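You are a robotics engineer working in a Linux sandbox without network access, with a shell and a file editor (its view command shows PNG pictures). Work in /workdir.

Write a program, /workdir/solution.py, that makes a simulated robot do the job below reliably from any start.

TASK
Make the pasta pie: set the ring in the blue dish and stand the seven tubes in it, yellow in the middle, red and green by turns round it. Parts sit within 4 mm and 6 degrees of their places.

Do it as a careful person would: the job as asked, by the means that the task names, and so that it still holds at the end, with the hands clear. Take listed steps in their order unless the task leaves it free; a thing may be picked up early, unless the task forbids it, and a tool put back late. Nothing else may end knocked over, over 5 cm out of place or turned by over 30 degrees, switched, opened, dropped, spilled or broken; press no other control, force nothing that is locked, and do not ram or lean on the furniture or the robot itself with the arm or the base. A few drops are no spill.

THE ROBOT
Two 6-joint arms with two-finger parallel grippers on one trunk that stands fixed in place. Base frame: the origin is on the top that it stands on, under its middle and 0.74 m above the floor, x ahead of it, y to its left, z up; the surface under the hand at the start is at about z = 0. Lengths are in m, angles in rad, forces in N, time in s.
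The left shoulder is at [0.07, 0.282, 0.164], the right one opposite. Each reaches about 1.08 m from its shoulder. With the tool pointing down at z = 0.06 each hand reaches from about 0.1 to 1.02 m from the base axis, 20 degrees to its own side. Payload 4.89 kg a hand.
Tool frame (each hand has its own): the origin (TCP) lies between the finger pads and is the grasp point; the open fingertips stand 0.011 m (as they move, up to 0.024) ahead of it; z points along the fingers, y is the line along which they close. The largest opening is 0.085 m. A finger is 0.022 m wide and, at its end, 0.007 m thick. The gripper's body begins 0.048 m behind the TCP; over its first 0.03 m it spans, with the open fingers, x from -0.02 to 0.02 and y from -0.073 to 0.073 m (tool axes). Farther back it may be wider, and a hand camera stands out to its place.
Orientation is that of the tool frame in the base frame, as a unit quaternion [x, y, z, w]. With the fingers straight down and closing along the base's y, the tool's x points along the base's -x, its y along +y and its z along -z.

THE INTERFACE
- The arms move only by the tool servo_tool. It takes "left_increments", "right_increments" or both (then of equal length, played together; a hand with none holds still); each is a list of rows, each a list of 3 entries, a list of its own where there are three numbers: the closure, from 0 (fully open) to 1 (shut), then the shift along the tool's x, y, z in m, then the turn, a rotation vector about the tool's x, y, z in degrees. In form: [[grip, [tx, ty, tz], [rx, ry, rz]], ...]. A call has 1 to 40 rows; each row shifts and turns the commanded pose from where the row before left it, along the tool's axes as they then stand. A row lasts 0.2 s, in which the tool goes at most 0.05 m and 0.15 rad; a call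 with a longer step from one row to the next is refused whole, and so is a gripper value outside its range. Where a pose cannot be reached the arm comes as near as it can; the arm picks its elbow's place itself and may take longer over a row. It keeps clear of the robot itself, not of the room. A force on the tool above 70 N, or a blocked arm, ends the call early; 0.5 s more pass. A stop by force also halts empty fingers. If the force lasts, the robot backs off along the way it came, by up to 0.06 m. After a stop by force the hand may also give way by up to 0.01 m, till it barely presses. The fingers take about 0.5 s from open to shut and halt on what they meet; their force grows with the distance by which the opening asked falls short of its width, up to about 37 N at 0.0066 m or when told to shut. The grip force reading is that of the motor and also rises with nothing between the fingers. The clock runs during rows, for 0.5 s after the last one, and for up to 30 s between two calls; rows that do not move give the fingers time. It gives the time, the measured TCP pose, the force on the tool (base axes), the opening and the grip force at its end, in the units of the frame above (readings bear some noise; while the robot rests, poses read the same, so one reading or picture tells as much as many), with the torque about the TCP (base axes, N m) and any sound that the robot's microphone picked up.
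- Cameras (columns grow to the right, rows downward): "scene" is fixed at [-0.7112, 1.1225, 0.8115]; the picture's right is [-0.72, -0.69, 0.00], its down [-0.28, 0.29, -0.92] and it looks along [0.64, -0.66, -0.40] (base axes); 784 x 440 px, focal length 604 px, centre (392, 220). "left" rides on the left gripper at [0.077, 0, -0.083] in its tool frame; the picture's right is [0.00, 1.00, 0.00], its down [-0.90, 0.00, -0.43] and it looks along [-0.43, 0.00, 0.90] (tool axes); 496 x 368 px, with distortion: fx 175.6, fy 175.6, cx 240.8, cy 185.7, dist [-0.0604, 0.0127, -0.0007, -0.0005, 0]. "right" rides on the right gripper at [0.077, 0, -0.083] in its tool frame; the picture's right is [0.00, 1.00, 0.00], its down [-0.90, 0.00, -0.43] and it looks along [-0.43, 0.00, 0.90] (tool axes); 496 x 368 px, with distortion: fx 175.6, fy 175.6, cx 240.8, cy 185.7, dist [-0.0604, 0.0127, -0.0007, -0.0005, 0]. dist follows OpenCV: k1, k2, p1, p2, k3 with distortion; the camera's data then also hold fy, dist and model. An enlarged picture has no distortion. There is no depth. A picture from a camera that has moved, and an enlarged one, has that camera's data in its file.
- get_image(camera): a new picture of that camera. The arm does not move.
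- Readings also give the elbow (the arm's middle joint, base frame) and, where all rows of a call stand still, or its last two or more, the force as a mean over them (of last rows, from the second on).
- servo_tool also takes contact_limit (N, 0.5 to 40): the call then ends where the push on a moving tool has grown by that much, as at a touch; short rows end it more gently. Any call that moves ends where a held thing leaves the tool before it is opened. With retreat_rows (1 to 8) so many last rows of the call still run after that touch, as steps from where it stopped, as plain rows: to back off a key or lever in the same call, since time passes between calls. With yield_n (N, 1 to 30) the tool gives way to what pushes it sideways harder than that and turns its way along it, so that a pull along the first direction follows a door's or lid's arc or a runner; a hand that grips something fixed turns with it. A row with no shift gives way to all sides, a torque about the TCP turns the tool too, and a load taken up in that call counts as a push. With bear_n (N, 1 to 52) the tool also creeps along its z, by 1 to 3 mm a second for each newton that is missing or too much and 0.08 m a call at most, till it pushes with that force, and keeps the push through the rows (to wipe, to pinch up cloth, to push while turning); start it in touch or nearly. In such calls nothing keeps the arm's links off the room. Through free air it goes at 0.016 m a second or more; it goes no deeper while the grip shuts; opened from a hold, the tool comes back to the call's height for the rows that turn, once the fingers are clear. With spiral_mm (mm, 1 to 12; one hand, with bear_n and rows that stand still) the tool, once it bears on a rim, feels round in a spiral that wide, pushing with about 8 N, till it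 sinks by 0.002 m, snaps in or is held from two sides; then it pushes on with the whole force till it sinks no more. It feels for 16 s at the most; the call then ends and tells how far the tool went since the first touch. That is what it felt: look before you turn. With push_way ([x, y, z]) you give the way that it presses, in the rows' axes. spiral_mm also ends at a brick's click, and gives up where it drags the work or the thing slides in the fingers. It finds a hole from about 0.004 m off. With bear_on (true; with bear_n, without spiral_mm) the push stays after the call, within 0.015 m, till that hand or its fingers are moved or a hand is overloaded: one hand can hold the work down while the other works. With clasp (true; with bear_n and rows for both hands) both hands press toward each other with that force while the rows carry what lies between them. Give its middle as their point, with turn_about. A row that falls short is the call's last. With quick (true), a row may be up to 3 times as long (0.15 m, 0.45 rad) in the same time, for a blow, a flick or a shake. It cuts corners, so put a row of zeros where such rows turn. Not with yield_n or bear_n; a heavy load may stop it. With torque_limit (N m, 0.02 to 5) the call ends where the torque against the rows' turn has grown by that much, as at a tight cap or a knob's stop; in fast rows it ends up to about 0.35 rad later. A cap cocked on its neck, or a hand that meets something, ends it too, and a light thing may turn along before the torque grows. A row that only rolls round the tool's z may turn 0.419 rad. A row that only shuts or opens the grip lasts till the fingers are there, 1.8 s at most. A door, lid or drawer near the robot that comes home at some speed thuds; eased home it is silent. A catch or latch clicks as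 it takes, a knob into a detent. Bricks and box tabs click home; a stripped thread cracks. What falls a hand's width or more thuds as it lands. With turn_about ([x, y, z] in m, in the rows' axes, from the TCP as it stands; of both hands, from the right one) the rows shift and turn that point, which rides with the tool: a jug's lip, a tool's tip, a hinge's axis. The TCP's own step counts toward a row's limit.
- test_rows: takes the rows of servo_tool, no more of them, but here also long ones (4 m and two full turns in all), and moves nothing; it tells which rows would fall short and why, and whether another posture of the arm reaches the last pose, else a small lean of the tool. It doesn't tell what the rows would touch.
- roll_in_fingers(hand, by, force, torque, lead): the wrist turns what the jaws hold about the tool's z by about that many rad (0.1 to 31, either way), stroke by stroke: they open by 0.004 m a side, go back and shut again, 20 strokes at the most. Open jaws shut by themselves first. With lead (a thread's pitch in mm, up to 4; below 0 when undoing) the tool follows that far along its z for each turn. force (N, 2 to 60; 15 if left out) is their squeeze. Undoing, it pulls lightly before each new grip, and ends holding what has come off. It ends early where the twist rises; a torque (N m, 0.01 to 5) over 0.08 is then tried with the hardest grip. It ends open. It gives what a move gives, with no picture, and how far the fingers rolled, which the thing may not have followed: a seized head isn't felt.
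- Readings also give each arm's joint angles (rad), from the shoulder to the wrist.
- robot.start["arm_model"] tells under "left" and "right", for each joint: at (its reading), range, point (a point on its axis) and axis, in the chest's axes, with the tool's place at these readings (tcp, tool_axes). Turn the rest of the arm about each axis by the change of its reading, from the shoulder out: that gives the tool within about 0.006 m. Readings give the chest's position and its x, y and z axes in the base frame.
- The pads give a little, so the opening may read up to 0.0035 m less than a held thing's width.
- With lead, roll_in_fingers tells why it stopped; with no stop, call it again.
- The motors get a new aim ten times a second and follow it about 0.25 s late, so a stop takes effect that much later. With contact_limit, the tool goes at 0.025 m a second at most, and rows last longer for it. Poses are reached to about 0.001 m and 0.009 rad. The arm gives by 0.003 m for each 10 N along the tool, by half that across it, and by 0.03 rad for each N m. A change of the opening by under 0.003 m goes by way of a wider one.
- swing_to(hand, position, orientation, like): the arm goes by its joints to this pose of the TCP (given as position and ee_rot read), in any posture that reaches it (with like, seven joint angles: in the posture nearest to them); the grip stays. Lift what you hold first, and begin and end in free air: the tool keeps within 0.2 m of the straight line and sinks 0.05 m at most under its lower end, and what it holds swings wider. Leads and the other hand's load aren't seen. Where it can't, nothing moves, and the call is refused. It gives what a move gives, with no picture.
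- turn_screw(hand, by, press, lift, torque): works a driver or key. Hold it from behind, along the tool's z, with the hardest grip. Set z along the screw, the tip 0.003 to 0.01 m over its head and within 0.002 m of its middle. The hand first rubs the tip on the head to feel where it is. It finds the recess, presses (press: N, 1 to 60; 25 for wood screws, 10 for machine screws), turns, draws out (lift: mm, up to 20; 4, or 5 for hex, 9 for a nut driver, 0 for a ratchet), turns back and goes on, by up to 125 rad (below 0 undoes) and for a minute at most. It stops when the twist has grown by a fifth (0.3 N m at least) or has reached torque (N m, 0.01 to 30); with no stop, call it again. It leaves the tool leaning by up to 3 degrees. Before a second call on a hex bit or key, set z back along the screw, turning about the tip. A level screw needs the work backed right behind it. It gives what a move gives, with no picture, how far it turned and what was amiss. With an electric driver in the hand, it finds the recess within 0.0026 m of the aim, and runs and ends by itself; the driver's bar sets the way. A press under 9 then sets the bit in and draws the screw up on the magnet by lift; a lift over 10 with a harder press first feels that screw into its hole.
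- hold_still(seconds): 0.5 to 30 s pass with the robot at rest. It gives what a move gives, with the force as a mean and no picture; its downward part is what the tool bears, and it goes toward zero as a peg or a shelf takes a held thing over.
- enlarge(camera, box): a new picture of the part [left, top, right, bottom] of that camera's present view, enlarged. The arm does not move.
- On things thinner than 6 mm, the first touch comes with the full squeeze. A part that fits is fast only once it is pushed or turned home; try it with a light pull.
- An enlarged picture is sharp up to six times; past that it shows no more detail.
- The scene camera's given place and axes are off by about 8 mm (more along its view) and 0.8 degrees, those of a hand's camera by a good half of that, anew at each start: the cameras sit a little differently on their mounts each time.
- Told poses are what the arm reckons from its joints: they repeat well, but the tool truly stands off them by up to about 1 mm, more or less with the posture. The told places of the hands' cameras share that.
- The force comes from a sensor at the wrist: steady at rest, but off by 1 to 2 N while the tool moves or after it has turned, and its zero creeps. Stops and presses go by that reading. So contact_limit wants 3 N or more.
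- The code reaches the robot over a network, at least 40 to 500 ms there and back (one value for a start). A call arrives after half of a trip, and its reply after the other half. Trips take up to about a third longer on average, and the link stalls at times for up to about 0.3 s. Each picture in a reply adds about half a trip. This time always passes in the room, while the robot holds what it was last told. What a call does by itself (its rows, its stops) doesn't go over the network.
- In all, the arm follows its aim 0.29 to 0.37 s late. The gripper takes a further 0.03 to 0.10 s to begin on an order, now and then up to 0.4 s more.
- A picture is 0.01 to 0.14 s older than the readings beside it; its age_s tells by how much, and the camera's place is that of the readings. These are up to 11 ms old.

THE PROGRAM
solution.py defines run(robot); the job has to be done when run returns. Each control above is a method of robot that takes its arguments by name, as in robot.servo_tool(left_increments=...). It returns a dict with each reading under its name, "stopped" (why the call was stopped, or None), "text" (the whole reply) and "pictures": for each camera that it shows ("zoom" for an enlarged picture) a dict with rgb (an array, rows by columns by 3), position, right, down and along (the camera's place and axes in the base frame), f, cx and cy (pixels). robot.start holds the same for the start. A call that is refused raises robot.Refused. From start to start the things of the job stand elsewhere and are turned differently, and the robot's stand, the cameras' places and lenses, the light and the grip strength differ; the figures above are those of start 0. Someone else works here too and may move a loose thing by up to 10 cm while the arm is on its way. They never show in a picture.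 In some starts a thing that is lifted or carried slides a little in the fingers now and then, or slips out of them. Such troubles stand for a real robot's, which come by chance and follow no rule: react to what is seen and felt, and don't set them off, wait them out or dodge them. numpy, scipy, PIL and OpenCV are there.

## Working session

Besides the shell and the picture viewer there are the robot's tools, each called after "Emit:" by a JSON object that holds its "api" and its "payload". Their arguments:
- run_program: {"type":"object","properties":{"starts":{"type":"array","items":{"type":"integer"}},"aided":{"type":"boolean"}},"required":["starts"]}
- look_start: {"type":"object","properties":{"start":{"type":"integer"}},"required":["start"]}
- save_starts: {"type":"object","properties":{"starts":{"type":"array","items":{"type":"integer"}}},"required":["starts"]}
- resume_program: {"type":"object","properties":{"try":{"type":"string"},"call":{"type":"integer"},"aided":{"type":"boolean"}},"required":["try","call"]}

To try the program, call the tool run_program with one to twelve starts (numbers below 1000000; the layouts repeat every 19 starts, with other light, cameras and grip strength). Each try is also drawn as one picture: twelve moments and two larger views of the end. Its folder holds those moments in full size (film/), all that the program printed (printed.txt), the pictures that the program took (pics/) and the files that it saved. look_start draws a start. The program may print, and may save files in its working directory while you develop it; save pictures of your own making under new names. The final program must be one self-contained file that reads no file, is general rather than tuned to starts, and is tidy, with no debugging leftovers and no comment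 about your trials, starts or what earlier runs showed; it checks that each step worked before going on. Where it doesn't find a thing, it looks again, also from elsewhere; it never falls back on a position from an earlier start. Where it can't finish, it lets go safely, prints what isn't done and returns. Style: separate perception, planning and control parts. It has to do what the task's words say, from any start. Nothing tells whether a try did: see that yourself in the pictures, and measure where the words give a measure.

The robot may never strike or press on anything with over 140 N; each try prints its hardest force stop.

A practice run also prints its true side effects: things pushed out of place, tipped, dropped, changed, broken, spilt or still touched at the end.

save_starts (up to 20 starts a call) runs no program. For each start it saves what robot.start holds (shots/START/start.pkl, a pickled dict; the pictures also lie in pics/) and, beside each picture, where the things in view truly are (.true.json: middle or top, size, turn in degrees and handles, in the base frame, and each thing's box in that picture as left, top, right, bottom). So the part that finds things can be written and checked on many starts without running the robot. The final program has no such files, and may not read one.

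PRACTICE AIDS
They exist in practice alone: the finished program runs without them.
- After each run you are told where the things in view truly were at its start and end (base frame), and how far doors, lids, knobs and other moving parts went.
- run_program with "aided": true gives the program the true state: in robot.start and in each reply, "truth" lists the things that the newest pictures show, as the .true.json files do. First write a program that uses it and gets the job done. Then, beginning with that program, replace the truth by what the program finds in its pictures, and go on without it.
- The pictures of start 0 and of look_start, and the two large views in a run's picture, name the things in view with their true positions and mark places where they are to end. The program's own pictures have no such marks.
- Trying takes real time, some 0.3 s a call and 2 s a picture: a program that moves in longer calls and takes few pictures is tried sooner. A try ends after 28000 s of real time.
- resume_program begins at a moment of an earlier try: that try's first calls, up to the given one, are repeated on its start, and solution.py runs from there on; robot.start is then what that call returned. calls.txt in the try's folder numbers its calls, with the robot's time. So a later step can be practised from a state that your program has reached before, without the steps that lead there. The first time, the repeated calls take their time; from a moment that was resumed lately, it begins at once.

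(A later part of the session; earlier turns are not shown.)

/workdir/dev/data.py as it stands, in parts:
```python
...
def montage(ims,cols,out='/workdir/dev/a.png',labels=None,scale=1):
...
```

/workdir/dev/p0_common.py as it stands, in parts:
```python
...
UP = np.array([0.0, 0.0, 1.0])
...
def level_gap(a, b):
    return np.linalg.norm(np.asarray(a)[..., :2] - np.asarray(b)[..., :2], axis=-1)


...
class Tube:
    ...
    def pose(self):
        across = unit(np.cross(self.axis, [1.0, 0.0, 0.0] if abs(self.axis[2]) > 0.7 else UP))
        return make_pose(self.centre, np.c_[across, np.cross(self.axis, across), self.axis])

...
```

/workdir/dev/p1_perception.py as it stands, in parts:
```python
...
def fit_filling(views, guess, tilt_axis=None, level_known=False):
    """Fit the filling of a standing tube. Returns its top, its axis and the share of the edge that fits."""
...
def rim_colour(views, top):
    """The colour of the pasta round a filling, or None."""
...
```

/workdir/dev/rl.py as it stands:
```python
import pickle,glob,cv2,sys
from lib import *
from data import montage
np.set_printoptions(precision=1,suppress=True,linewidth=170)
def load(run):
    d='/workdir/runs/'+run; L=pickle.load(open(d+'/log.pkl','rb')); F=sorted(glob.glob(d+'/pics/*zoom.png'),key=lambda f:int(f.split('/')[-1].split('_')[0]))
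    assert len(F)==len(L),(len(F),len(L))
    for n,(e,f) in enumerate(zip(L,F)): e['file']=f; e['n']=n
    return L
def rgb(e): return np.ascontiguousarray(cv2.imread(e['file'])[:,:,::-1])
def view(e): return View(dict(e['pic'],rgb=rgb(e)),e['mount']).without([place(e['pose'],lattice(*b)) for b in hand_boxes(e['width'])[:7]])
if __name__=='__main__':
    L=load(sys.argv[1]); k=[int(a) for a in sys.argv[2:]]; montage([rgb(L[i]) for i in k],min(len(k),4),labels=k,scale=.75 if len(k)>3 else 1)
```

Emit:
{"api": "run_program", "payload": {"starts": [19,22,23,24,26,27,31,33], "aided": true}}

```text
start 19: the program ran to its end; ended at 490 s after 319 calls; force stops 0; side effects: none; picture: runs/013_start19/film.png
truly, at the start (base frame, m): baking ring middle [0.314, 0.337, 0.017], turned -62.0 degrees; filled pasta tube middle [0.432, -0.274, 0.034], turned 38.0 degrees; filled pasta tube middle [0.426, 0.208, 0.024], turned -54.0 degrees; filled pasta tube middle [0.436, 0.087, 0.024], turned 171.0 degrees; filled pasta tube middle [0.265, -0.26, 0.024], turned -78.0 degrees; filled pasta tube middle [0.297, 0.064, 0.034], turned -177.0 degrees; filled pasta tube middle [0.409, -0.206, 0.034], turned 39.0 degrees; filled pasta tube middle [0.289, -0.362, 0.024], turned 166.0 degrees; leaflet middle [0.64, -0.119, 0.133], turned -87.0 degrees; floured board middle [0.413, -0.237, 0.005], turned -84.0 degrees; floured board middle [0.315, 0.076, 0.005], turned -88.0 degrees
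truly, at the end (base frame, m): baking ring middle [0.353, -0.094, 0.025], turned -108.0 degrees; filled pasta tube middle [0.353, -0.088, 0.032], turned 65.0 degrees; filled pasta tube middle [0.382, -0.103, 0.032], turned -109.0 degrees; filled pasta tube middle [0.381, -0.073, 0.032], turned 161.0 degrees; filled pasta tube middle [0.327, -0.103, 0.032], turned -66.0 degrees; filled pasta tube middle [0.327, -0.073, 0.032], turned -121.0 degrees; filled pasta tube middle [0.355, -0.057, 0.032], turned 44.0 degrees; filled pasta tube middle [0.354, -0.119, 0.032], turned -148.0 degrees; floured board middle [0.413, -0.237, 0.005], turned -84.0 degrees; leaflet middle [0.64, -0.119, 0.133], turned -87.0 degrees; iron pie dish middle [0.355, -0.089, 0.009], turned -90.0 degrees; floured board middle [0.315, 0.076, 0.005], turned -88.0 degrees
The pasta pie is made.
setbacks 0

start 22: the program ran to its end; ended at 527 s after 369 calls; force stops 0; side effects: none; picture: runs/013_start22/film.png
truly, at the start (base frame, m): baking ring middle [0.304, 0.29, 0.017], turned -44.0 degrees; filled pasta tube middle [0.26, -0.341, 0.024], turned 78.0 degrees; filled pasta tube middle [0.263, 0.161, 0.034], turned 81.0 degrees; filled pasta tube middle [0.351, -0.028, 0.024], turned 108.0 degrees; filled pasta tube middle [0.2, -0.225, 0.034], turned -98.0 degrees; filled pasta tube middle [0.137, -0.098, 0.024], turned 95.0 degrees; filled pasta tube middle [0.264, -0.215, 0.024], turned -50.0 degrees; filled pasta tube middle [0.179, -0.331, 0.034], turned 159.0 degrees; leaflet middle [0.522, -0.084, 0.133], turned -83.0 degrees
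truly, at the end (base frame, m): baking ring middle [0.252, -0.095, 0.025], turned -109.0 degrees; filled pasta tube middle [0.254, -0.089, 0.032], turned 101.0 degrees; filled pasta tube middle [0.228, -0.104, 0.032], turned 55.0 degrees; filled pasta tube middle [0.281, -0.072, 0.032], turned 103.0 degrees; filled pasta tube middle [0.254, -0.057, 0.032], turned -88.0 degrees; filled pasta tube middle [0.227, -0.074, 0.032], turned 165.0 degrees; filled pasta tube middle [0.281, -0.104, 0.032], turned -75.0 degrees; filled pasta tube middle [0.255, -0.119, 0.032], turned -176.0 degrees; leaflet middle [0.522, -0.084, 0.133], turned -83.0 degrees; floured board middle [0.275, 0.108, 0.005], turned -98.0 degrees
The pasta pie is made.
setbacks 0

start 23: the program ran to its end; ended at 613 s after 376 calls; force stops 0; side effects: none; picture: runs/013_start23/film.png
truly, at the start (base frame, m): baking ring middle [0.216, 0.276, 0.017], turned -121.0 degrees; filled pasta tube middle [0.515, -0.303, 0.024], turned 150.0 degrees; filled pasta tube middle [0.152, -0.008, 0.024], turned -80.0 degrees; filled pasta tube middle [0.405, -0.015, 0.015], turned -171.0 degrees; filled pasta tube middle [0.325, -0.171, 0.015], turned 15.0 degrees; filled pasta tube middle [0.219, -0.086, 0.024], turned 111.0 degrees; filled pasta tube middle [0.456, -0.166, 0.024], turned 121.0 degrees; filled pasta tube middle [0.244, -0.224, 0.024], turned 113.0 degrees; leaflet middle [0.605, -0.046, 0.133], turned -95.0 degrees; floured board middle [0.38, 0.094, 0.005], turned -82.0 degrees; floured board middle [0.355, -0.264, 0.005], turned -90.0 degrees; iron pie dish middle [0.355, -0.089, 0.009], turned -90.0 degrees
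truly, at the end (base frame, m): baking ring middle [0.353, -0.093, 0.025], turned -110.0 degrees; filled pasta tube middle [0.354, -0.089, 0.032], turned -94.0 degrees; filled pasta tube middle [0.382, -0.103, 0.032], turned -104.0 degrees; filled pasta tube middle [0.355, -0.119, 0.032], turned -131.0 degrees; filled pasta tube middle [0.328, -0.105, 0.032], turned 154.0 degrees; filled pasta tube middle [0.381, -0.072, 0.032], turned 130.0 degrees; filled pasta tube middle [0.355, -0.058, 0.032], turned 126.0 degrees; filled pasta tube middle [0.328, -0.074, 0.032], turned -177.0 degrees; floured board middle [0.355, -0.264, 0.005], turned -90.0 degrees; leaflet middle [0.605, -0.046, 0.133], turned -95.0 degrees; floured board middle [0.38, 0.094, 0.005], turned -82.0 degrees; iron pie dish middle [0.355, -0.089, 0.009], turned -90.0 degrees
The pasta pie is made.
setbacks 0

start 24: the program ran to its end; ended at 749 s after 494 calls; force stops 0; side effects: none; picture: runs/013_start24/film.png
truly, at the start (base frame, m): baking ring middle [0.178, 0.287, 0.017], turned 61.0 degrees; filled pasta tube middle [0.368, -0.322, 0.034], turned 30.0 degrees; filled pasta tube middle [0.249, 0.096, 0.024], turned -62.0 degrees; filled pasta tube middle [0.387, 0.153, 0.034], turned 138.0 degrees; filled pasta tube middle [0.219, -0.034, 0.024], turned -176.0 degrees; filled pasta tube middle [0.391, 0.053, 0.034], turned -162.0 degrees; filled pasta tube middle [0.356, -0.193, 0.015], turned 177.0 degrees; filled pasta tube middle [0.223, -0.202, 0.024], turned -170.0 degrees; leaflet middle [0.621, -0.161, 0.133], turned -92.0 degrees; floured board middle [0.372, 0.104, 0.005], turned -77.0 degrees; iron pie dish middle [0.355, -0.089, 0.009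], turned -90.0 degrees; floured board middle [0.328, -0.279, 0.005], turned -99.0 degrees
truly, at the end (base frame, m): baking ring middle [0.353, -0.095, 0.025], turned -112.0 degrees; filled pasta tube middle [0.357, -0.089, 0.032], turned 65.0 degrees; filled pasta tube middle [0.383, -0.103, 0.032], turned -54.0 degrees; filled pasta tube middle [0.33, -0.073, 0.032], turned 122.0 degrees; filled pasta tube middle [0.355, -0.057, 0.032], turned 96.0 degrees; filled pasta tube middle [0.383, -0.073, 0.032], turned -179.0 degrees; filled pasta tube middle [0.328, -0.104, 0.032], turned -125.0 degrees; filled pasta tube middle [0.354, -0.119, 0.032], turned 133.0 degrees; leaflet middle [0.621, -0.161, 0.133], turned -92.0 degrees; floured board middle [0.328, -0.28, 0.005], turned -99.0 degrees; floured board middle [0.372, 0.104, 0.005], turned -77.0 degrees; iron pie dish middle [0.355, -0.089, 0.009], turned -90.0 degrees
The pasta pie is made.
setbacks 1

start 26: the program ran to its end; ended at 606 s after 382 calls; force stops 0; side effects: none; picture: runs/013_start26/film.png
truly, at the start (base frame, m): baking ring middle [0.205, 0.283, 0.017], turned 119.0 degrees; filled pasta tube middle [0.312, -0.298, 0.034], turned 59.0 degrees; filled pasta tube middle [0.147, -0.007, 0.024], turned -6.0 degrees; filled pasta tube middle [0.364, 0.038, 0.034], turned 80.0 degrees; filled pasta tube middle [0.19, -0.066, 0.024], turned -166.0 degrees; filled pasta tube middle [0.291, -0.229, 0.034], turned -87.0 degrees; filled pasta tube middle [0.432, -0.426, 0.024], turned -78.0 degrees; leaflet middle [0.586, -0.051, 0.133], turned -79.0 degrees; floured board middle [0.362, 0.083, 0.005], turned -86.0 degrees; iron pie dish middle [0.355,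 -0.089, 0.009], turned -90.0 degrees
truly, at the end (base frame, m): baking ring middle [0.354, -0.096, 0.025], turned -109.0 degrees; filled pasta tube middle [0.354, -0.089, 0.032], turned 74.0 degrees; filled pasta tube middle [0.383, -0.105, 0.032], turned -31.0 degrees; filled pasta tube middle [0.327, -0.075, 0.032], turned 120.0 degrees; filled pasta tube middle [0.328, -0.106, 0.032], turned 162.0 degrees; filled pasta tube middle [0.381, -0.074, 0.032], turned -146.0 degrees; filled pasta tube middle [0.355, -0.058, 0.032], turned -68.0 degrees; filled pasta tube middle [0.354, -0.121, 0.032], turned -1.0 degrees; leaflet middle [0.586, -0.051, 0.133], turned -79.0 degrees; floured board middle [0.256, -0.258, 0.005], turned -69.0 degrees; iron pie dish middle [0.355, -0.089, 0.009], turned -90.0 degrees; floured board middle [0.362, 0.083, 0.005], turned -86.0 degrees
The pasta pie is made.
setbacks 1

start 27: the program ran to its end; ended at 2450 s after 1538 calls; force stops 0; side effects: none; picture: runs/013_start27/film.png
truly, at the start (base frame, m): baking ring middle [0.408, 0.368, 0.017], turned 123.0 degrees; filled pasta tube middle [0.491, -0.366, 0.015], turned 84.0 degrees; filled pasta tube middle [0.245, 0.187, 0.015], turned 174.0 degrees; filled pasta tube middle [0.338, 0.079, 0.034], turned 59.0 degrees; filled pasta tube middle [0.378, -0.311, 0.034], turned 40.0 degrees; filled pasta tube middle [0.228, 0.101, 0.034], turned 148.0 degrees; filled pasta tube middle [0.457, -0.285, 0.024], turned -103.0 degrees; filled pasta tube middle [0.281, -0.188, 0.024], turned -61.0 degrees; leaflet middle [0.628, -0.131, 0.133], turned -86.0 degrees; floured board middle [0.371, -0.309, 0.005], turned -90.0 degrees; floured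 board middle [0.279, 0.086, 0.005], turned -91.0 degrees; iron pie dish middle [0.355, -0.089, 0.009], turned -90.0 degrees
truly, at the end (base frame, m): baking ring middle [0.353, -0.094, 0.025], turned -108.0 degrees; filled pasta tube middle [0.491, -0.366, 0.015], turned 84.0 degrees; filled pasta tube middle [0.245, 0.187, 0.015], turned 174.0 degrees; filled pasta tube middle [0.38, -0.071, 0.032], turned 51.0 degrees; filled pasta tube middle [0.378, -0.311, 0.034], turned 40.0 degrees; filled pasta tube middle [0.228, 0.101, 0.034], turned 148.0 degrees; filled pasta tube middle [0.437, 0.045, 0.024], turned 89.0 degrees; filled pasta tube middle [0.281, -0.188, 0.024], turned -61.0 degrees; floured board middle [0.371, -0.309, 0.005], turned -90.0 degrees; leaflet middle [0.628, -0.131, 0.133], turned -86.0 degrees; iron pie dish middle [0.355, -0.089, 0.009], turned -90.0 degrees; floured board middle [0.279, 0.086, 0.005], turned -91.0 degrees
Not done: a red tube is not in its place; a red tube is not in its place; a green tube is not in its place; a yellow tube is not in its place; a green tube is not in its place; a red tube is not in its place
setbacks 0

start 31: the program ran to its end; ended at 708 s after 426 calls; force stops 0; side effects: none; picture: runs/013_start31/film.png
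truly, at the start (base frame, m): baking ring middle [0.214, 0.329, 0.017], turned -177.0 degrees; filled pasta tube middle [0.303, -0.373, 0.024], turned -171.0 degrees; filled pasta tube middle [0.155, 0.18, 0.034], turned -103.0 degrees; filled pasta tube middle [0.312, 0.081, 0.024], turned -171.0 degrees; filled pasta tube middle [0.08, -0.123, 0.015], turned -109.0 degrees; filled pasta tube middle [0.156, 0.12, 0.034], turned 70.0 degrees; filled pasta tube middle [0.277, -0.14, 0.024], turned -122.0 degrees; filled pasta tube middle [0.137, -0.27, 0.034], turned 161.0 degrees; leaflet middle [0.518, 0.025, 0.133], turned -86.0 degrees; iron pie dish middle [0.255, -0.039, 0.009], turned -90.0 degrees
truly, at the end (base frame, m): baking ring middle [0.252, -0.044, 0.025], turned -111.0 degrees; filled pasta tube middle [0.254, -0.039, 0.032], turned -60.0 degrees; filled pasta tube middle [0.281, -0.054, 0.032], turned -138.0 degrees; filled pasta tube middle [0.28, -0.024, 0.032], turned -175.0 degrees; filled pasta tube middle [0.228, -0.054, 0.032], turned 49.0 degrees; filled pasta tube middle [0.228, -0.024, 0.032], turned 60.0 degrees; filled pasta tube middle [0.254, -0.007, 0.032], turned -112.0 degrees; filled pasta tube middle [0.254, -0.07, 0.032], turned 87.0 degrees; leaflet middle [0.518, 0.025, 0.133], turned -86.0 degrees
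The pasta pie is made.
setbacks 1

start 33: the program ran to its end; ended at 1446 s after 924 calls; force stops 0; side effects: pp tube2 is still touched; picture: runs/013_start33/film.png
truly, at the start (base frame, m): baking ring middle [0.255, 0.43, 0.017], turned -149.0 degrees; filled pasta tube middle [0.305, -0.202, 0.034], turned -86.0 degrees; filled pasta tube middle [0.014, 0.236, 0.024], turned 46.0 degrees; filled pasta tube middle [0.257, 0.164, 0.034], turned -135.0 degrees; filled pasta tube middle [0.253, -0.132, 0.034], turned -144.0 degrees; filled pasta tube middle [0.218, 0.231, 0.034], turned 35.0 degrees; filled pasta tube middle [0.326, -0.144, 0.034], turned -161.0 degrees; filled pasta tube middle [0.062, -0.07, 0.024], turned 66.0 degrees; leaflet middle [0.498, 0.034, 0.133], turned -102.0 degrees; iron pie dish middle [0.255, 0.011, 0.009], turned -90.0 degrees; floured board middle [0.268, -0.172, 0.005], turned -86.0 degrees; floured board middle [0.228, 0.18, 0.005], turned -90.0 degrees
truly, at the end (base frame, m): baking ring middle [0.252, 0.006, 0.025], turned -108.0 degrees; filled pasta tube middle [0.305, -0.202, 0.034], turned -86.0 degrees; filled pasta tube middle [0.014, 0.236, 0.024], turned 46.0 degrees; filled pasta tube middle [0.227, 0.026, 0.111], turned 40.0 degrees; filled pasta tube middle [0.256, 0.042, 0.032], turned -142.0 degrees; filled pasta tube middle [0.283, 0.027, 0.032], turned 25.0 degrees; filled pasta tube middle [0.282, -0.004, 0.032], turned -120.0 degrees; filled pasta tube middle [0.232, 0.007, 0.023], turned 33.0 degrees; iron pie dish middle [0.255, 0.011, 0.009], turned -90.0 degrees; floured board middle [0.228, 0.18, 0.005], turned -90.0 degrees; floured board middle [0.268, -0.172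, 0.005], turned -86.0 degrees; leaflet middle [0.498, 0.034, 0.133], turned -102.0 degrees
CRASH SystemError('too many')
setbacks 9
```

```bash
cd /workdir/dev; cat > tr.sh <<'E'
#!/bin/sh
# tr.sh RUN from to : compact trace between call numbers
awk -v a=$2 -v b=$3 '/^ *[0-9]+ +[0-9]+\.[0-9] /{n=$1} n>=a&&n<=b' /workdir/runs/$1/trace.txt | grep -vE "${4:-fit_dish|way_into|as was asked}" | sed 's/ \+/ /g; s/-> None at//; s/\[ /[/g; s/ \]/]/g; s/\. / /g; s/\.\]/]/g; s/ t0.0//g; s/table\[[^]]*\] //; s/leaf\[[^]]*\] //' | awk '/^ loose/{if($0==last)next; last=$0} {print}' | cut -c1-${W:-260}
E
cat > sb.sh <<'E'
#!/bin/sh
# sb.sh NNN : setbacks and odd replies of a run
for d in /workdir/runs/$1_start*; do grep -E "SETBACK|  !|Error" $d/trace.txt | grep -vE "as was asked|test_rows" | sed "s/ \+/ /g; s/^/${d##*start}:/; s/'//g; s/; the commanded pose.*one//" | cut -c1-200 | head -${2:-10}; done
E
chmod +x tr.sh sb.sh; ./sb.sh 013; ./tr.sh 013_start27 120 185 "fit_dish|way_into|as was asked|feel_to|set_opening|fit_ring"
```

```text
24: 99 129.8 SETBACK the fingers do not hold what they should [next_step, set_ring, take, check_hold]
26: 125 191.7 SETBACK the fingers do not hold what they should [next_step, stand_in_pie, take, check_hold]
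31: 271 433.6 SETBACK the fingers do not hold what they should [next_step, stand_in_pie, take, check_hold]
33: 126 195.8 ! servo_tool {stopped: stopped in row 5 (right hand): the held thing left the tool}
33: 126 195.8 SETBACK the fingers do not hold what they should [next_step, stand_in_pie, take, check_hold]
33: 320 526.1 ! servo_tool {stopped: stopped in row 5 (left hand): the held thing left the tool}
33: 320 526.1 SETBACK the fingers do not hold what they should [next_step, stand_in_pie, take, check_hold]
33: 364 592.5 SETBACK the fingers do not hold what they should [next_step, stand_in_pie, look_at_held, check_hold]
33: 466 759.7 SETBACK the fingers do not hold what they should [next_step, stand_in_pie, take, check_hold]
33: 576 934.8 SETBACK the tube caught on its way in [next_step, stand_in_pie]
33: 663 1062.4 SETBACK the tube caught on its way in [next_step, stand_in_pie]
33: 750 1189.5 SETBACK the tube caught on its way in [next_step, stand_in_pie]
33: 837 1317.8 SETBACK the tube caught on its way in [next_step, stand_in_pie]
 loose [g[228.3 101.5 34], r[378.5 -314.6 34], r[457.4 -285.5 24], g[280.8 -189.4 24], r[244.1 185 15] t90.0, y[493.4 -367.6 15] t90.0]
 in [] [381.3 -73.1 32] -> [[381.3 -73.1 32], [379.9 -73.9 32], [381.3 -73.1 32]] 
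 125 181.4 approach  -> V([381.3 -73.1 68.6] z[0 0 -1] x[-0.8 0.6 0] o34 c0.6 rp0) 
 127 181.4 look_at_held -> None g[-0.1 0 36.9] t0.5 
 140 200.8 read_pie [v38, v39] dish[354.8 -88.9 0] ring[353.8 -88.7 8] b-109.0 t[0 0] boards2
 in [g[379.8 -73.9 32]] -> None 
 140 200.8 choose [r[378.5 -314.6 34], r[457.4 -285.5 24], r[244.1 185 15] t90.0] -> [r[457.4 -285.5 24], right] (3.9s)
 148 216.4 read_pie [v40, v41] dish[355.4 -88.6 0] ring[354.4 -88.7 8] b-109.0 t[0 0] boards2
 in [g[380.4 -73.7 32]] -> None 
 150 219.8 approach  -> V([457.4 -285.5 60.6] z[0 0 -1] x[-1 0 0] o50 c0.3 rp0) 
 151 219.8 look_closely r[457.4 -285.5 24] -> r[455.1 -285.2 29.1] 
 153 221.6 approach  -> V([455.1 -285.2 65.7] z[0 0 -1] x[-1 0 0] o50 c0.3 rp0) 
 loose [g[228.3 101.5 34], r[378.5 -314.6 34], g[280.8 -189.4 24], r[244.1 185 15] t90.0, y[493.4 -367.6 15] t90.0]
 in [g[380.4 -73.7 32]] [381.9 -103.9 32] -> [[381.9 -106.2 32], [379.6 -103.9 32], [381.4 -104.1 32]] 
 160 236.7 approach  -> V([381.4 -104.1 68.6] z[0 0 -1] x[-0.2 -1 0] o34 c0.8 rp0) 
 162 236.7 look_at_held -> None r[-0.9 -0.7 39.9] t0.5 
 175 257.4 read_pie [v45, v46] dish[355.4 -88.7 0] ring[354.4 -88.8 8] b-109.0 t[0 0] boards2
 in [g[380.7 -72.5 32], r[378.5 -101.8 35.4]] -> None 
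 175 257.4 choose [r[378.5 -101.8 35.4]] -> [r[378.5 -101.8 35.4], right] (1.2s)
 177 263.4 approach  -> V([378.5 -101.8 72] z[0 0 -1] x[-0.3 -1 0] o50 c0.3 rp0) 
 177 263.4 look_closely r[378.5 -101.8 35.4] -> r[378.5 -101.8 35.4] 
 179 265.1 approach  -> V([378.5 -101.8 72] z[0 0 -1] x[-0.3 -1 0] o50 c0.3 rp0) 
```

```bash
cd /workdir/dev; ./tr.sh 013_start27 185 420 "fit_dish|way_into|as was asked|feel_to|set_opening|fit_ring|approach|choose|read_pie|loose" | head -30; python3 rl.py 013_start27 42 43 45 46;  for r in 24:99 26:125 31:271; do ./tr.sh 013_start${r%:*} $((${r#*:}-7)) ${r#*:} "approach|fit_dish"; done
```

```text
 190 287.0 set_down -> None 
 in [g[380.9 -72.4 32]] -> None 
 199 298.5 look_closely r[437.7 45.2 26.8] t0.2 -> r[437.3 45.2 24] 
 in [g[380.9 -72.4 32]] [382 -104.1 32] -> [[382 -104.9 32], [380.2 -103.3 32], [381.7 -103.9 32]] 
 210 314.5 look_at_held -> None r[1.7 -0.3 35] t0.3 
 in [g[380.9 -72 32], r[380.2 -101.6 35.1]] -> None 
 225 341.1 look_closely r[380.2 -101.6 35.1] -> r[380.2 -101.6 35.1] 
 238 364.8 set_down -> None 
 in [g[380.7 -71.8 32]] -> None 
 247 376.3 look_closely r[437.4 45.2 26.6] t0.2 -> r[435.8 44.5 27.6] 
 in [g[380.7 -71.8 32]] [381.8 -104 32] -> [[381.8 -104.4 32], [380 -103.2 32], [381.5 -103.8 32]] 
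 258 391.6 look_at_held -> None r[-0.3 0 38.4] t0.2 
 in [g[380.7 -72 32], r[379.9 -101.4 35.7]] -> None 
 273 418.0 look_closely r[379.9 -101.4 35.7] -> r[379.9 -101.4 35.7] 
 286 441.9 set_down -> None 
 in [g[380.7 -71.8 32]] -> None 
 295 453.3 look_closely r[437.3 45.4 28.7] t0.3 -> r[436.5 44.8 24] 
 in [g[380.7 -71.8 32]] [381.8 -103.9 32] -> [[381.8 -104.3 32], [380 -103.1 32], [381.5 -103.7 32]] 
 306 468.2 look_at_held -> None r[1.8 -0.1 35.1] t0.6 
 in [g[380.7 -72 32], r[380.4 -101.2 35.4]] -> None 
 321 495.4 look_closely r[380.4 -101.2 35.4] -> r[380.4 -101.2 35.4] 
 334 519.3 set_down -> None 
 in [g[380.6 -71.9 32]] -> None 
 343 531.3 look_closely r[437.5 45.3 27.9] t0.3 -> r[436 44.4 27.5] 
 in [g[380.6 -71.9 32]] [381.8 -104 32] -> [[381.8 -104.4 32], [380.1 -103 32], [381.5 -103.8 32]] 
 354 545.6 look_at_held -> None r[0.3 -0.4 38.2] t0.4 
 in [g[380.7 -71.4 32], r[380.1 -100.5 35.1]] -> None 
 369 572.4 look_closely r[380.1 -100.5 35.1] -> r[380.1 -100.5 35.1] 
 382 596.7 set_down -> None 
 in [g[380.7 -71.3 32]] -> None 
 93 118.7 fit_ring [v32] ring[182.9 280.7 0] b0.0 t[0 0] 0.0120 0.0000 -> ring[176.2 279.9 0] b59.0 t[0 0] 
 93 118.7 look_closely ring[182.9 280.7 0] b0.0 t[0 0] -> ring[176.2 279.9 0] b59.0 t[0 0] 
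 96 122.1 set_opening right 0.0300 [175.8 231.9 134.5] w30.4 F[2.4, -3.8, -1.5] 
 97 125.8 feel_to right [175.4 231.9 66] 0.0050 6 -> -0.0003 at[175.5 231.6 65.7] w30.4 F[0.2, -0.1, -0.5] 
 98 128.5 feel_to right [175.4 231.9 41] 0.0030 5 -> -0.0003 at[175.7 232.2 40.7] w30.4 F[0.0, 0.0, -0.1] 
 99 129.8 set_opening right 0.0000 [175.7 232.2 40.7] w0.0 F[0.3, 0.1, 0.2] 
 99 129.8 SETBACK the fingers do not hold what they should ['next_step', 'set_ring', 'take', 'check_hold']
 119 181.2 look_closely g[364.4 38.3 34] -> g[363.3 38.3 34] 
 122 184.8 set_opening right 0.0500 [363.4 38.5 135.5] w50.4 F[1.4, -3.1, -1.6] 
 123 187.5 feel_to right [363.3 38.3 95.6] 0.0050 6 -> 0.0000 at[363.6 38.6 95.6] w50.4 F[0.8, -0.5, 0.1] 
 124 190.3 feel_to right [363.3 38.3 70.6] 0.0030 5 -> -0.0003 at[363.5 38.7 70.3] w50.4 F[-0.2, 1.0, 0.6] 
 125 191.7 set_opening right 0.0220 [363.5 38.6 70.3] w22.3 F[-0.2, 0.6, 0.6] 
 125 191.7 SETBACK the fingers do not hold what they should ['next_step', 'stand_in_pie', 'take', 'check_hold']
 265 422.4 look_closely y[304.8 -373.1 24] -> y[303.6 -371.4 24] 
 268 426.0 set_opening right 0.0500 [303.6 -371.6 135.1] w50.4 F[-1.3, -1.1, 1.8] 
 269 429.1 feel_to right [303.6 -371.4 85.6] 0.0050 6 -> 0.0004 at[303.4 -371.5 86] w50.4 F[0.7, 0.0, 0.3] 
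 270 431.9 feel_to right [303.6 -371.4 60.6] 0.0030 5 -> 0.0005 at[303.9 -371.8 61.1] w50.4 F[-0.3, -0.5, 0.3] 
 271 433.6 set_opening right 0.0220 [303.9 -371.7 61.1] w22.4 F[0.2, -0.6, -0.3] 
 271 433.6 SETBACK the fingers do not hold what they should ['next_step', 'stand_in_pie', 'take', 'check_hold']
```

View /workdir/dev/a.png

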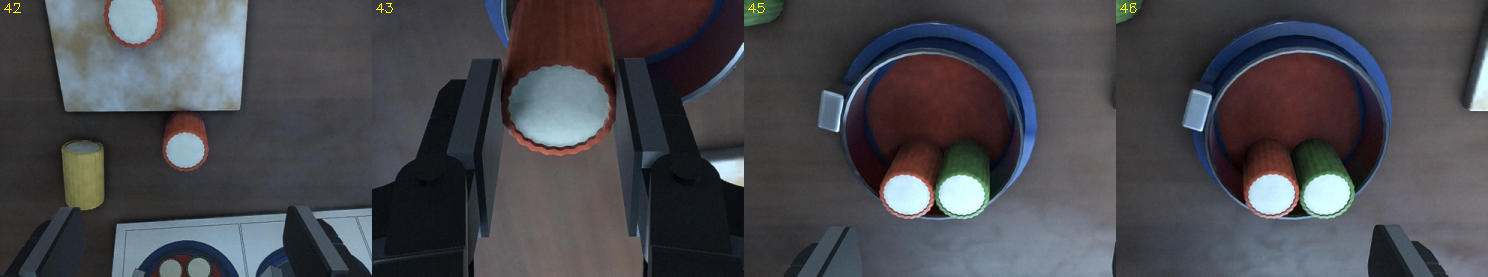

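```bash
cd /workdir/dev; cat > moved.py <<'E'
from rl import *
L=load(sys.argv[1]); a,b=int(sys.argv[2]),int(sys.argv[3]); seen=set()
for e in L:
    for t in e['truth']:
        k=(t['name'][:8],*t['centre'],t['yaw'],t['tilt'])
        if k not in seen and a<=e['call']<=b: print(e['call'],'v%d'%e['n'],e['tag'],k)
        seen.add(k)
E
python3 moved.py 013_start24 93 115; python3 moved.py 013_start26 119 145; python3 moved.py 013_start31 265 295; echo; python3 moved.py 013_start33 120 150;  python3 moved.py 013_start33 315 375; ./tr.sh 013_start33 345 375
```

```text
108 v33 inspect_pie ('baking r', 0.202, 0.238, 0.017, 62.0, 0)
130 v38 inspect_pie ('filled p', 0.395, 0.097, 0.034, 80.0, 0)
276 v62 inspect_pie ('filled p', 0.283, -0.421, 0.024, -171.0, 0)

134 v38 inspect_pie ('filled p', 0.218, 0.185, 0.025, -117.0, 90)
324 v74 inspect_pie ('filled p', 0.552, 0.338, 0.024, 90.0, 0)
358 v85 look_at_held ('filled p', 0.227, 0.027, 0.092, 67.0, 1)
359 v86 look_at_held ('filled p', 0.227, 0.027, 0.093, 67.0, 1)
368 v87 inspect_pie ('filled p', 0.257, 0.044, 0.032, -125.0, 0)
368 v87 inspect_pie ('filled p', 0.282, 0.027, 0.032, 25.0, 0)
368 v87 inspect_pie ('filled p', 0.232, 0.008, 0.023, 33.0, 90)
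 347 562.8 approach  -> V([553.6 338.8 60.6] z[0 0 -1] x[-0.9 -0.5 0] o50 c0.0 rp0) 
 348 562.8 look_closely g[553.6 338.8 24] -> g[552.2 338.1 24] 
 350 565.1 approach  -> V([552.2 338.1 60.6] z[0 0 -1] x[-0.9 -0.5 0] o50 c0.0 rp0) 
 351 566.5 set_opening left 0.0500 [551.7 337.7 134.9] w50.5 F[0.6, 0.2, 0.0] 
 352 569.4 feel_to left [552.2 338.1 85.6] 0.0050 6 -> -0.0004 at[551.9 337.9 85.2] w50.5 F[-0.5, 0.1, 0.4] 
 353 572.2 feel_to left [552.2 338.1 60.6] 0.0030 5 -> 0.0000 at[551.8 337.8 60.6] w50.5 F[0.0, -0.2, -0.2] 
 354 574.4 set_opening left 0.0220 [551.8 337.8 60.9] w29.7 F[-0.5, 0.1, 2.5] 
 loose [g[219.4 185.3 25] t90.0, y[305.9 -202.7 34], r[15.5 236.6 24]]
 in [r[255.4 41.5 32], r[282.9 -4.4 32], g[282.8 27.7 32]] [227.4 26.7 32] -> [[226.7 26.2 32], [228 26.3 32], [227.4 26.7 32]] 
 357 583.1 approach  -> V([227.4 26.7 68.6] z[0 0 -1] x[-1 -0.2 0] o34 c0.9 rp0) 
 359 583.1 look_at_held -> None g[-3 0.1 39.9] t7.8 
 361 587.7 feel_to left [229.1 26.4 113] 0.0015 -> -0.0007 at[229 26.9 112.3] w29.0 F[0.2, 0.5, -0.6] 
 362 589.3 feel_to left [230.4 26.5 109] 0.0015 -> 0.0004 at[230.3 26.7 109.4] w29.0 F[-0.4, -0.1, -0.6] 
 363 590.9 feel_to left [230.4 26.5 100] 0.0015 -> 0.0063 at[230.3 26.5 106.3] w29.0 F[0.6, 0.0, 0.3] 
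 364 592.5 SETBACK the fingers do not hold what they should ['next_step', 'stand_in_pie', 'look_at_held', 'check_hold']
 365 593.8 set_opening left 0.0358 [230.4 26.4 156.4] w35.6 F[0.9, 0.7, 0.0] 
 371 597.5 read_pie [v87, v88] dish[255 11.2 0] ring[253.7 11.5 8] b-109.5 t[0 0] boards2
 in [r[257.7 43.7 32], r[282.8 -4.3 32], g[282.8 27.6 32]] -> None 
 371 597.5 choose [r[257.7 43.7 32]] -> [r[257.7 43.7 32], left] (1.1s)
 373 601.3 approach  -> V([257.7 43.7 68.6] z[0 0 -1] x[-1 0.3 0] o50 c0.4 rp0) 
 373 601.3 look_closely r[257.7 43.7 32] -> r[257.7 43.7 32] 
 375 603.1 approach  -> V([257.7 43.7 68.6] z[0 0 -1] x[-1 0.3 0] o50 c0.4 rp0) 
```

```bash
cd /workdir/dev; ./tr.sh 013_start33 296 346 "fit_dish|way_into|as was asked|fit_ring|test_rows" | cut -c1-170 | tail -22; python3 rl.py 013_start33 85 86 87 88
```

```text
 304 492.6 set_down -> None 
 310 501.0 read_pie [v71, v72] dish[254.9 11.1 0] ring[253.4 11.5 8] b-109.5 t[0 0] boards2
 loose [y[307.9 -205 31], g[216.3 185.8 25] t90.0, r[12.4 236.5 24], g[546.4 344.1 24] t0.2]
 in [r[255.2 41.5 32], r[282.7 -4.4 32], g[282.6 27.7 32]] -> None 
 310 501.0 choose [g[216.3 185.8 25] t90.0, g[546.4 344.1 24] t0.2] -> [g[546.4 344.1 24] t0.2, left] (3.3s)
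 312 512.2 approach  -> V([546.5 344.1 60.6] z[-0 -0 -1] x[-0.9 -0.5 0] o50 c0.0 rp0) 
 313 512.2 look_closely g[546.4 344.1 24] t0.2 -> g[546.7 344.5 24] 
 315 514.5 approach  -> V([546.7 344.5 60.6] z[0 0 -1] x[-0.9 -0.5 0] o50 c0.0 rp0) 
 316 516.1 set_opening left 0.0500 [547.4 344.5 135.2] w50.5 F[0.1, 0.0, -0.2] 
 317 519.1 feel_to left [546.7 344.5 85.6] 0.0050 6 -> 0.0001 at[546.1 344.6 85.7] w50.5 F[-0.5, -0.1, 0.3] 
 318 521.8 feel_to left [546.7 344.5 60.6] 0.0030 5 -> -0.0002 at[546.7 344.4 60.4] w50.5 F[0.3, 0.0, 0.2] 
 319 523.9 set_opening left 0.0220 [546.5 344.5 60.6] w30.0 F[0.2, 0.0, 0.1] 
 320 526.1 ! servo_tool {'stopped': 'stopped in row 5 (left hand): the held thing left the tool; the commanded pose is now the measured one'}
 320 526.1 SETBACK the fingers do not hold what they should ['next_step', 'stand_in_pie', 'take', 'check_hold']
 321 527.5 set_opening left 0.0345 [546.5 344.5 135] w34.7 F[0.7, 0.5, -0.6] 
 327 535.8 read_pie [v74, v75] dish[255.1 11 0] ring[253.6 11.6 8] b-109.5 t[0 0] boards2
 loose [y[307.9 -205 31], g[216.3 185.8 25] t90.0, r[12.4 236.5 24]]
 in [r[255.4 41.5 32], r[282.9 -4.4 32], g[282.8 27.7 32]] -> None 
 343 550.7 read_table [v76, v77, v78, v79, v80, v81, v82, v83] dish[255.1 11 0] ring[253.6 11.6 8] b-109.5 t[0 0] boards2
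 loose [g[219.4 185.3 25] t90.0, g[553.6 338.8 24], y[305.9 -202.7 34], r[15.5 236.6 24]]
 in [r[255.4 41.5 32], r[282.9 -4.4 32], g[282.8 27.7 32]] -> True (1.7s)
 343 550.7 choose [g[219.4 185.3 25] t90.0, g[553.6 338.8 24]] -> [g[553.6 338.8 24], left] (3.1s)
```

View /workdir/dev/a.png

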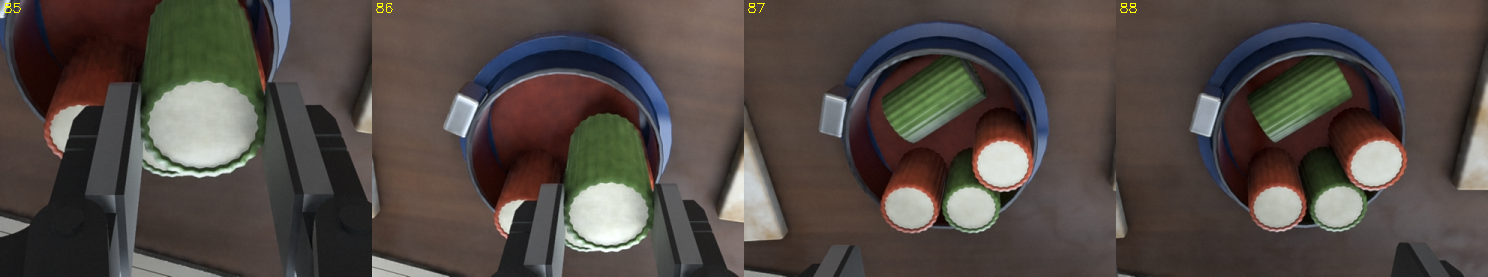

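```bash
cd /workdir/dev; cat > t9.py <<'E'
from rl import *
import os,collections
for run in sorted(os.listdir('../runs')):
    if run[:3] not in('013',): continue
    L=load(run)[:75]; R=collections.defaultdict(list)
    for e in L:
        if e['tag'] not in('inspect_pie','look_closely','look_at_held'): continue
        held=e['tag']=='look_at_held'
        if held and L[e['n']-1]['tag']=='look_at_held': continue
        v=view(e)
        for t in e['truth']:
            c=np.array(t['centre'])
            if 'tube' in t['name'] and t['tilt']<3 and level_gap(c,e['pose'][:3,3])<(.07 if e['tag']=='inspect_pie' else .01) and (c[2]>.06)==held:
                top,_,sh=fit_filling([v],c+UP*.024)
                if sh>.7: R[e['hand'][0],e['tag'][5:9],str(rim_colour([v],top))[0]].append((top[2]-c[2]-.024)*1000)
    print(run[-2:],' '.join('%s%s%s:%.1f'%(k[0],{'ct_p':'P','clos':'C','at_h':'H'}[k[1]],k[2],np.median(R[k])) for k in sorted(R)))
L=load('013_start27'); ims=[]
for n,c in ((45,(283,262)),(45,(353,262)),(42,(247,200))): ims.append(cv2.resize(rgb(L[n])[c[1]-45:c[1]+45,c[0]-45:c[0]+45],None,fx=4,fy=4,interpolation=cv2.INTER_NEAREST))
print(rgb(L[45])[262,244:260].T); print(rgb(L[45])[262,376:392].T)
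montage(ims,3)
E
OMP_NUM_THREADS=1 python3 t9.py
```

```text
19 lHg:-0.0 lHr:-0.0 lCg:-0.4 lCr:-0.3 lPg:-0.3 lPr:-0.0 lPy:-0.7 rHg:0.0 rHy:-0.2 rCg:-0.1 rCy:-0.8 rPg:-0.3 rPr:-0.1 rPy:-0.7
22 lHg:0.0 lHr:-0.2 lCg:-0.2 lCr:0.0 lPg:-0.3 lPr:-0.0 lPy:-0.8 rHr:-0.1 rHy:-0.1 rCr:0.0 rCy:-0.6 rPg:-0.2 rPr:0.0 rPy:-0.7
23 lHg:0.5 lHr:-0.1 lCg:0.1 lCr:0.3 lPg:-0.1 lPr:0.1 rHy:0.6 rCy:-0.5 rPg:-0.3 rPr:-0.2 rPy:-0.8
24 rHg:0.1 rHr:1.0 rCg:-0.1 rCr:0.5 rPg:0.3 rPr:0.5
26 lHg:0.1 lHr:0.1 lHy:0.4 lCg:0.1 lCr:0.6 lCy:-0.6 lPg:0.4 lPr:0.8 lPy:-0.1 rCg:-0.5
27 lHg:-0.2 lCg:0.1 lPg:-0.3 rHr:1.5 rCr:3.5 rPg:-0.0 rPr:3.4
31 lHr:0.5 lCr:1.1 lPg:1.4 lPr:1.1 rHg:0.2 rHr:-0.7 rHy:0.2 rCg:0.3 rCr:0.6 rCy:-0.7 rPg:0.0 rPr:0.4
33 lHr:5.4 lCg:0.0 lCr:0.7 lPg:-0.0 lPr:0.4 rHg:-0.0 rHr:0.7 rCg:1.4 rCr:0.7 rPg:0.7 rPr:0.6
[[206 201 211 217 163 176 187 185 158  92  65  77  74  74  83 142]
 [244 236 237 215 121 104 104 104  93  55  65 106 115 118 126 182]
 [253 249 247 220 119  96  90  89  77  38  43  78  82  85 101 172]]
[[ 95  97  96  93  95  97  98  98  99  99  97  97  97  97  95  93]
 [ 94  95  95  92  94  97 100  98  99  99  96  96  95  95  95  93]
 [101 102 101  98  98 103 102 102 105 105 102 102 101 102 102 100]]
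```

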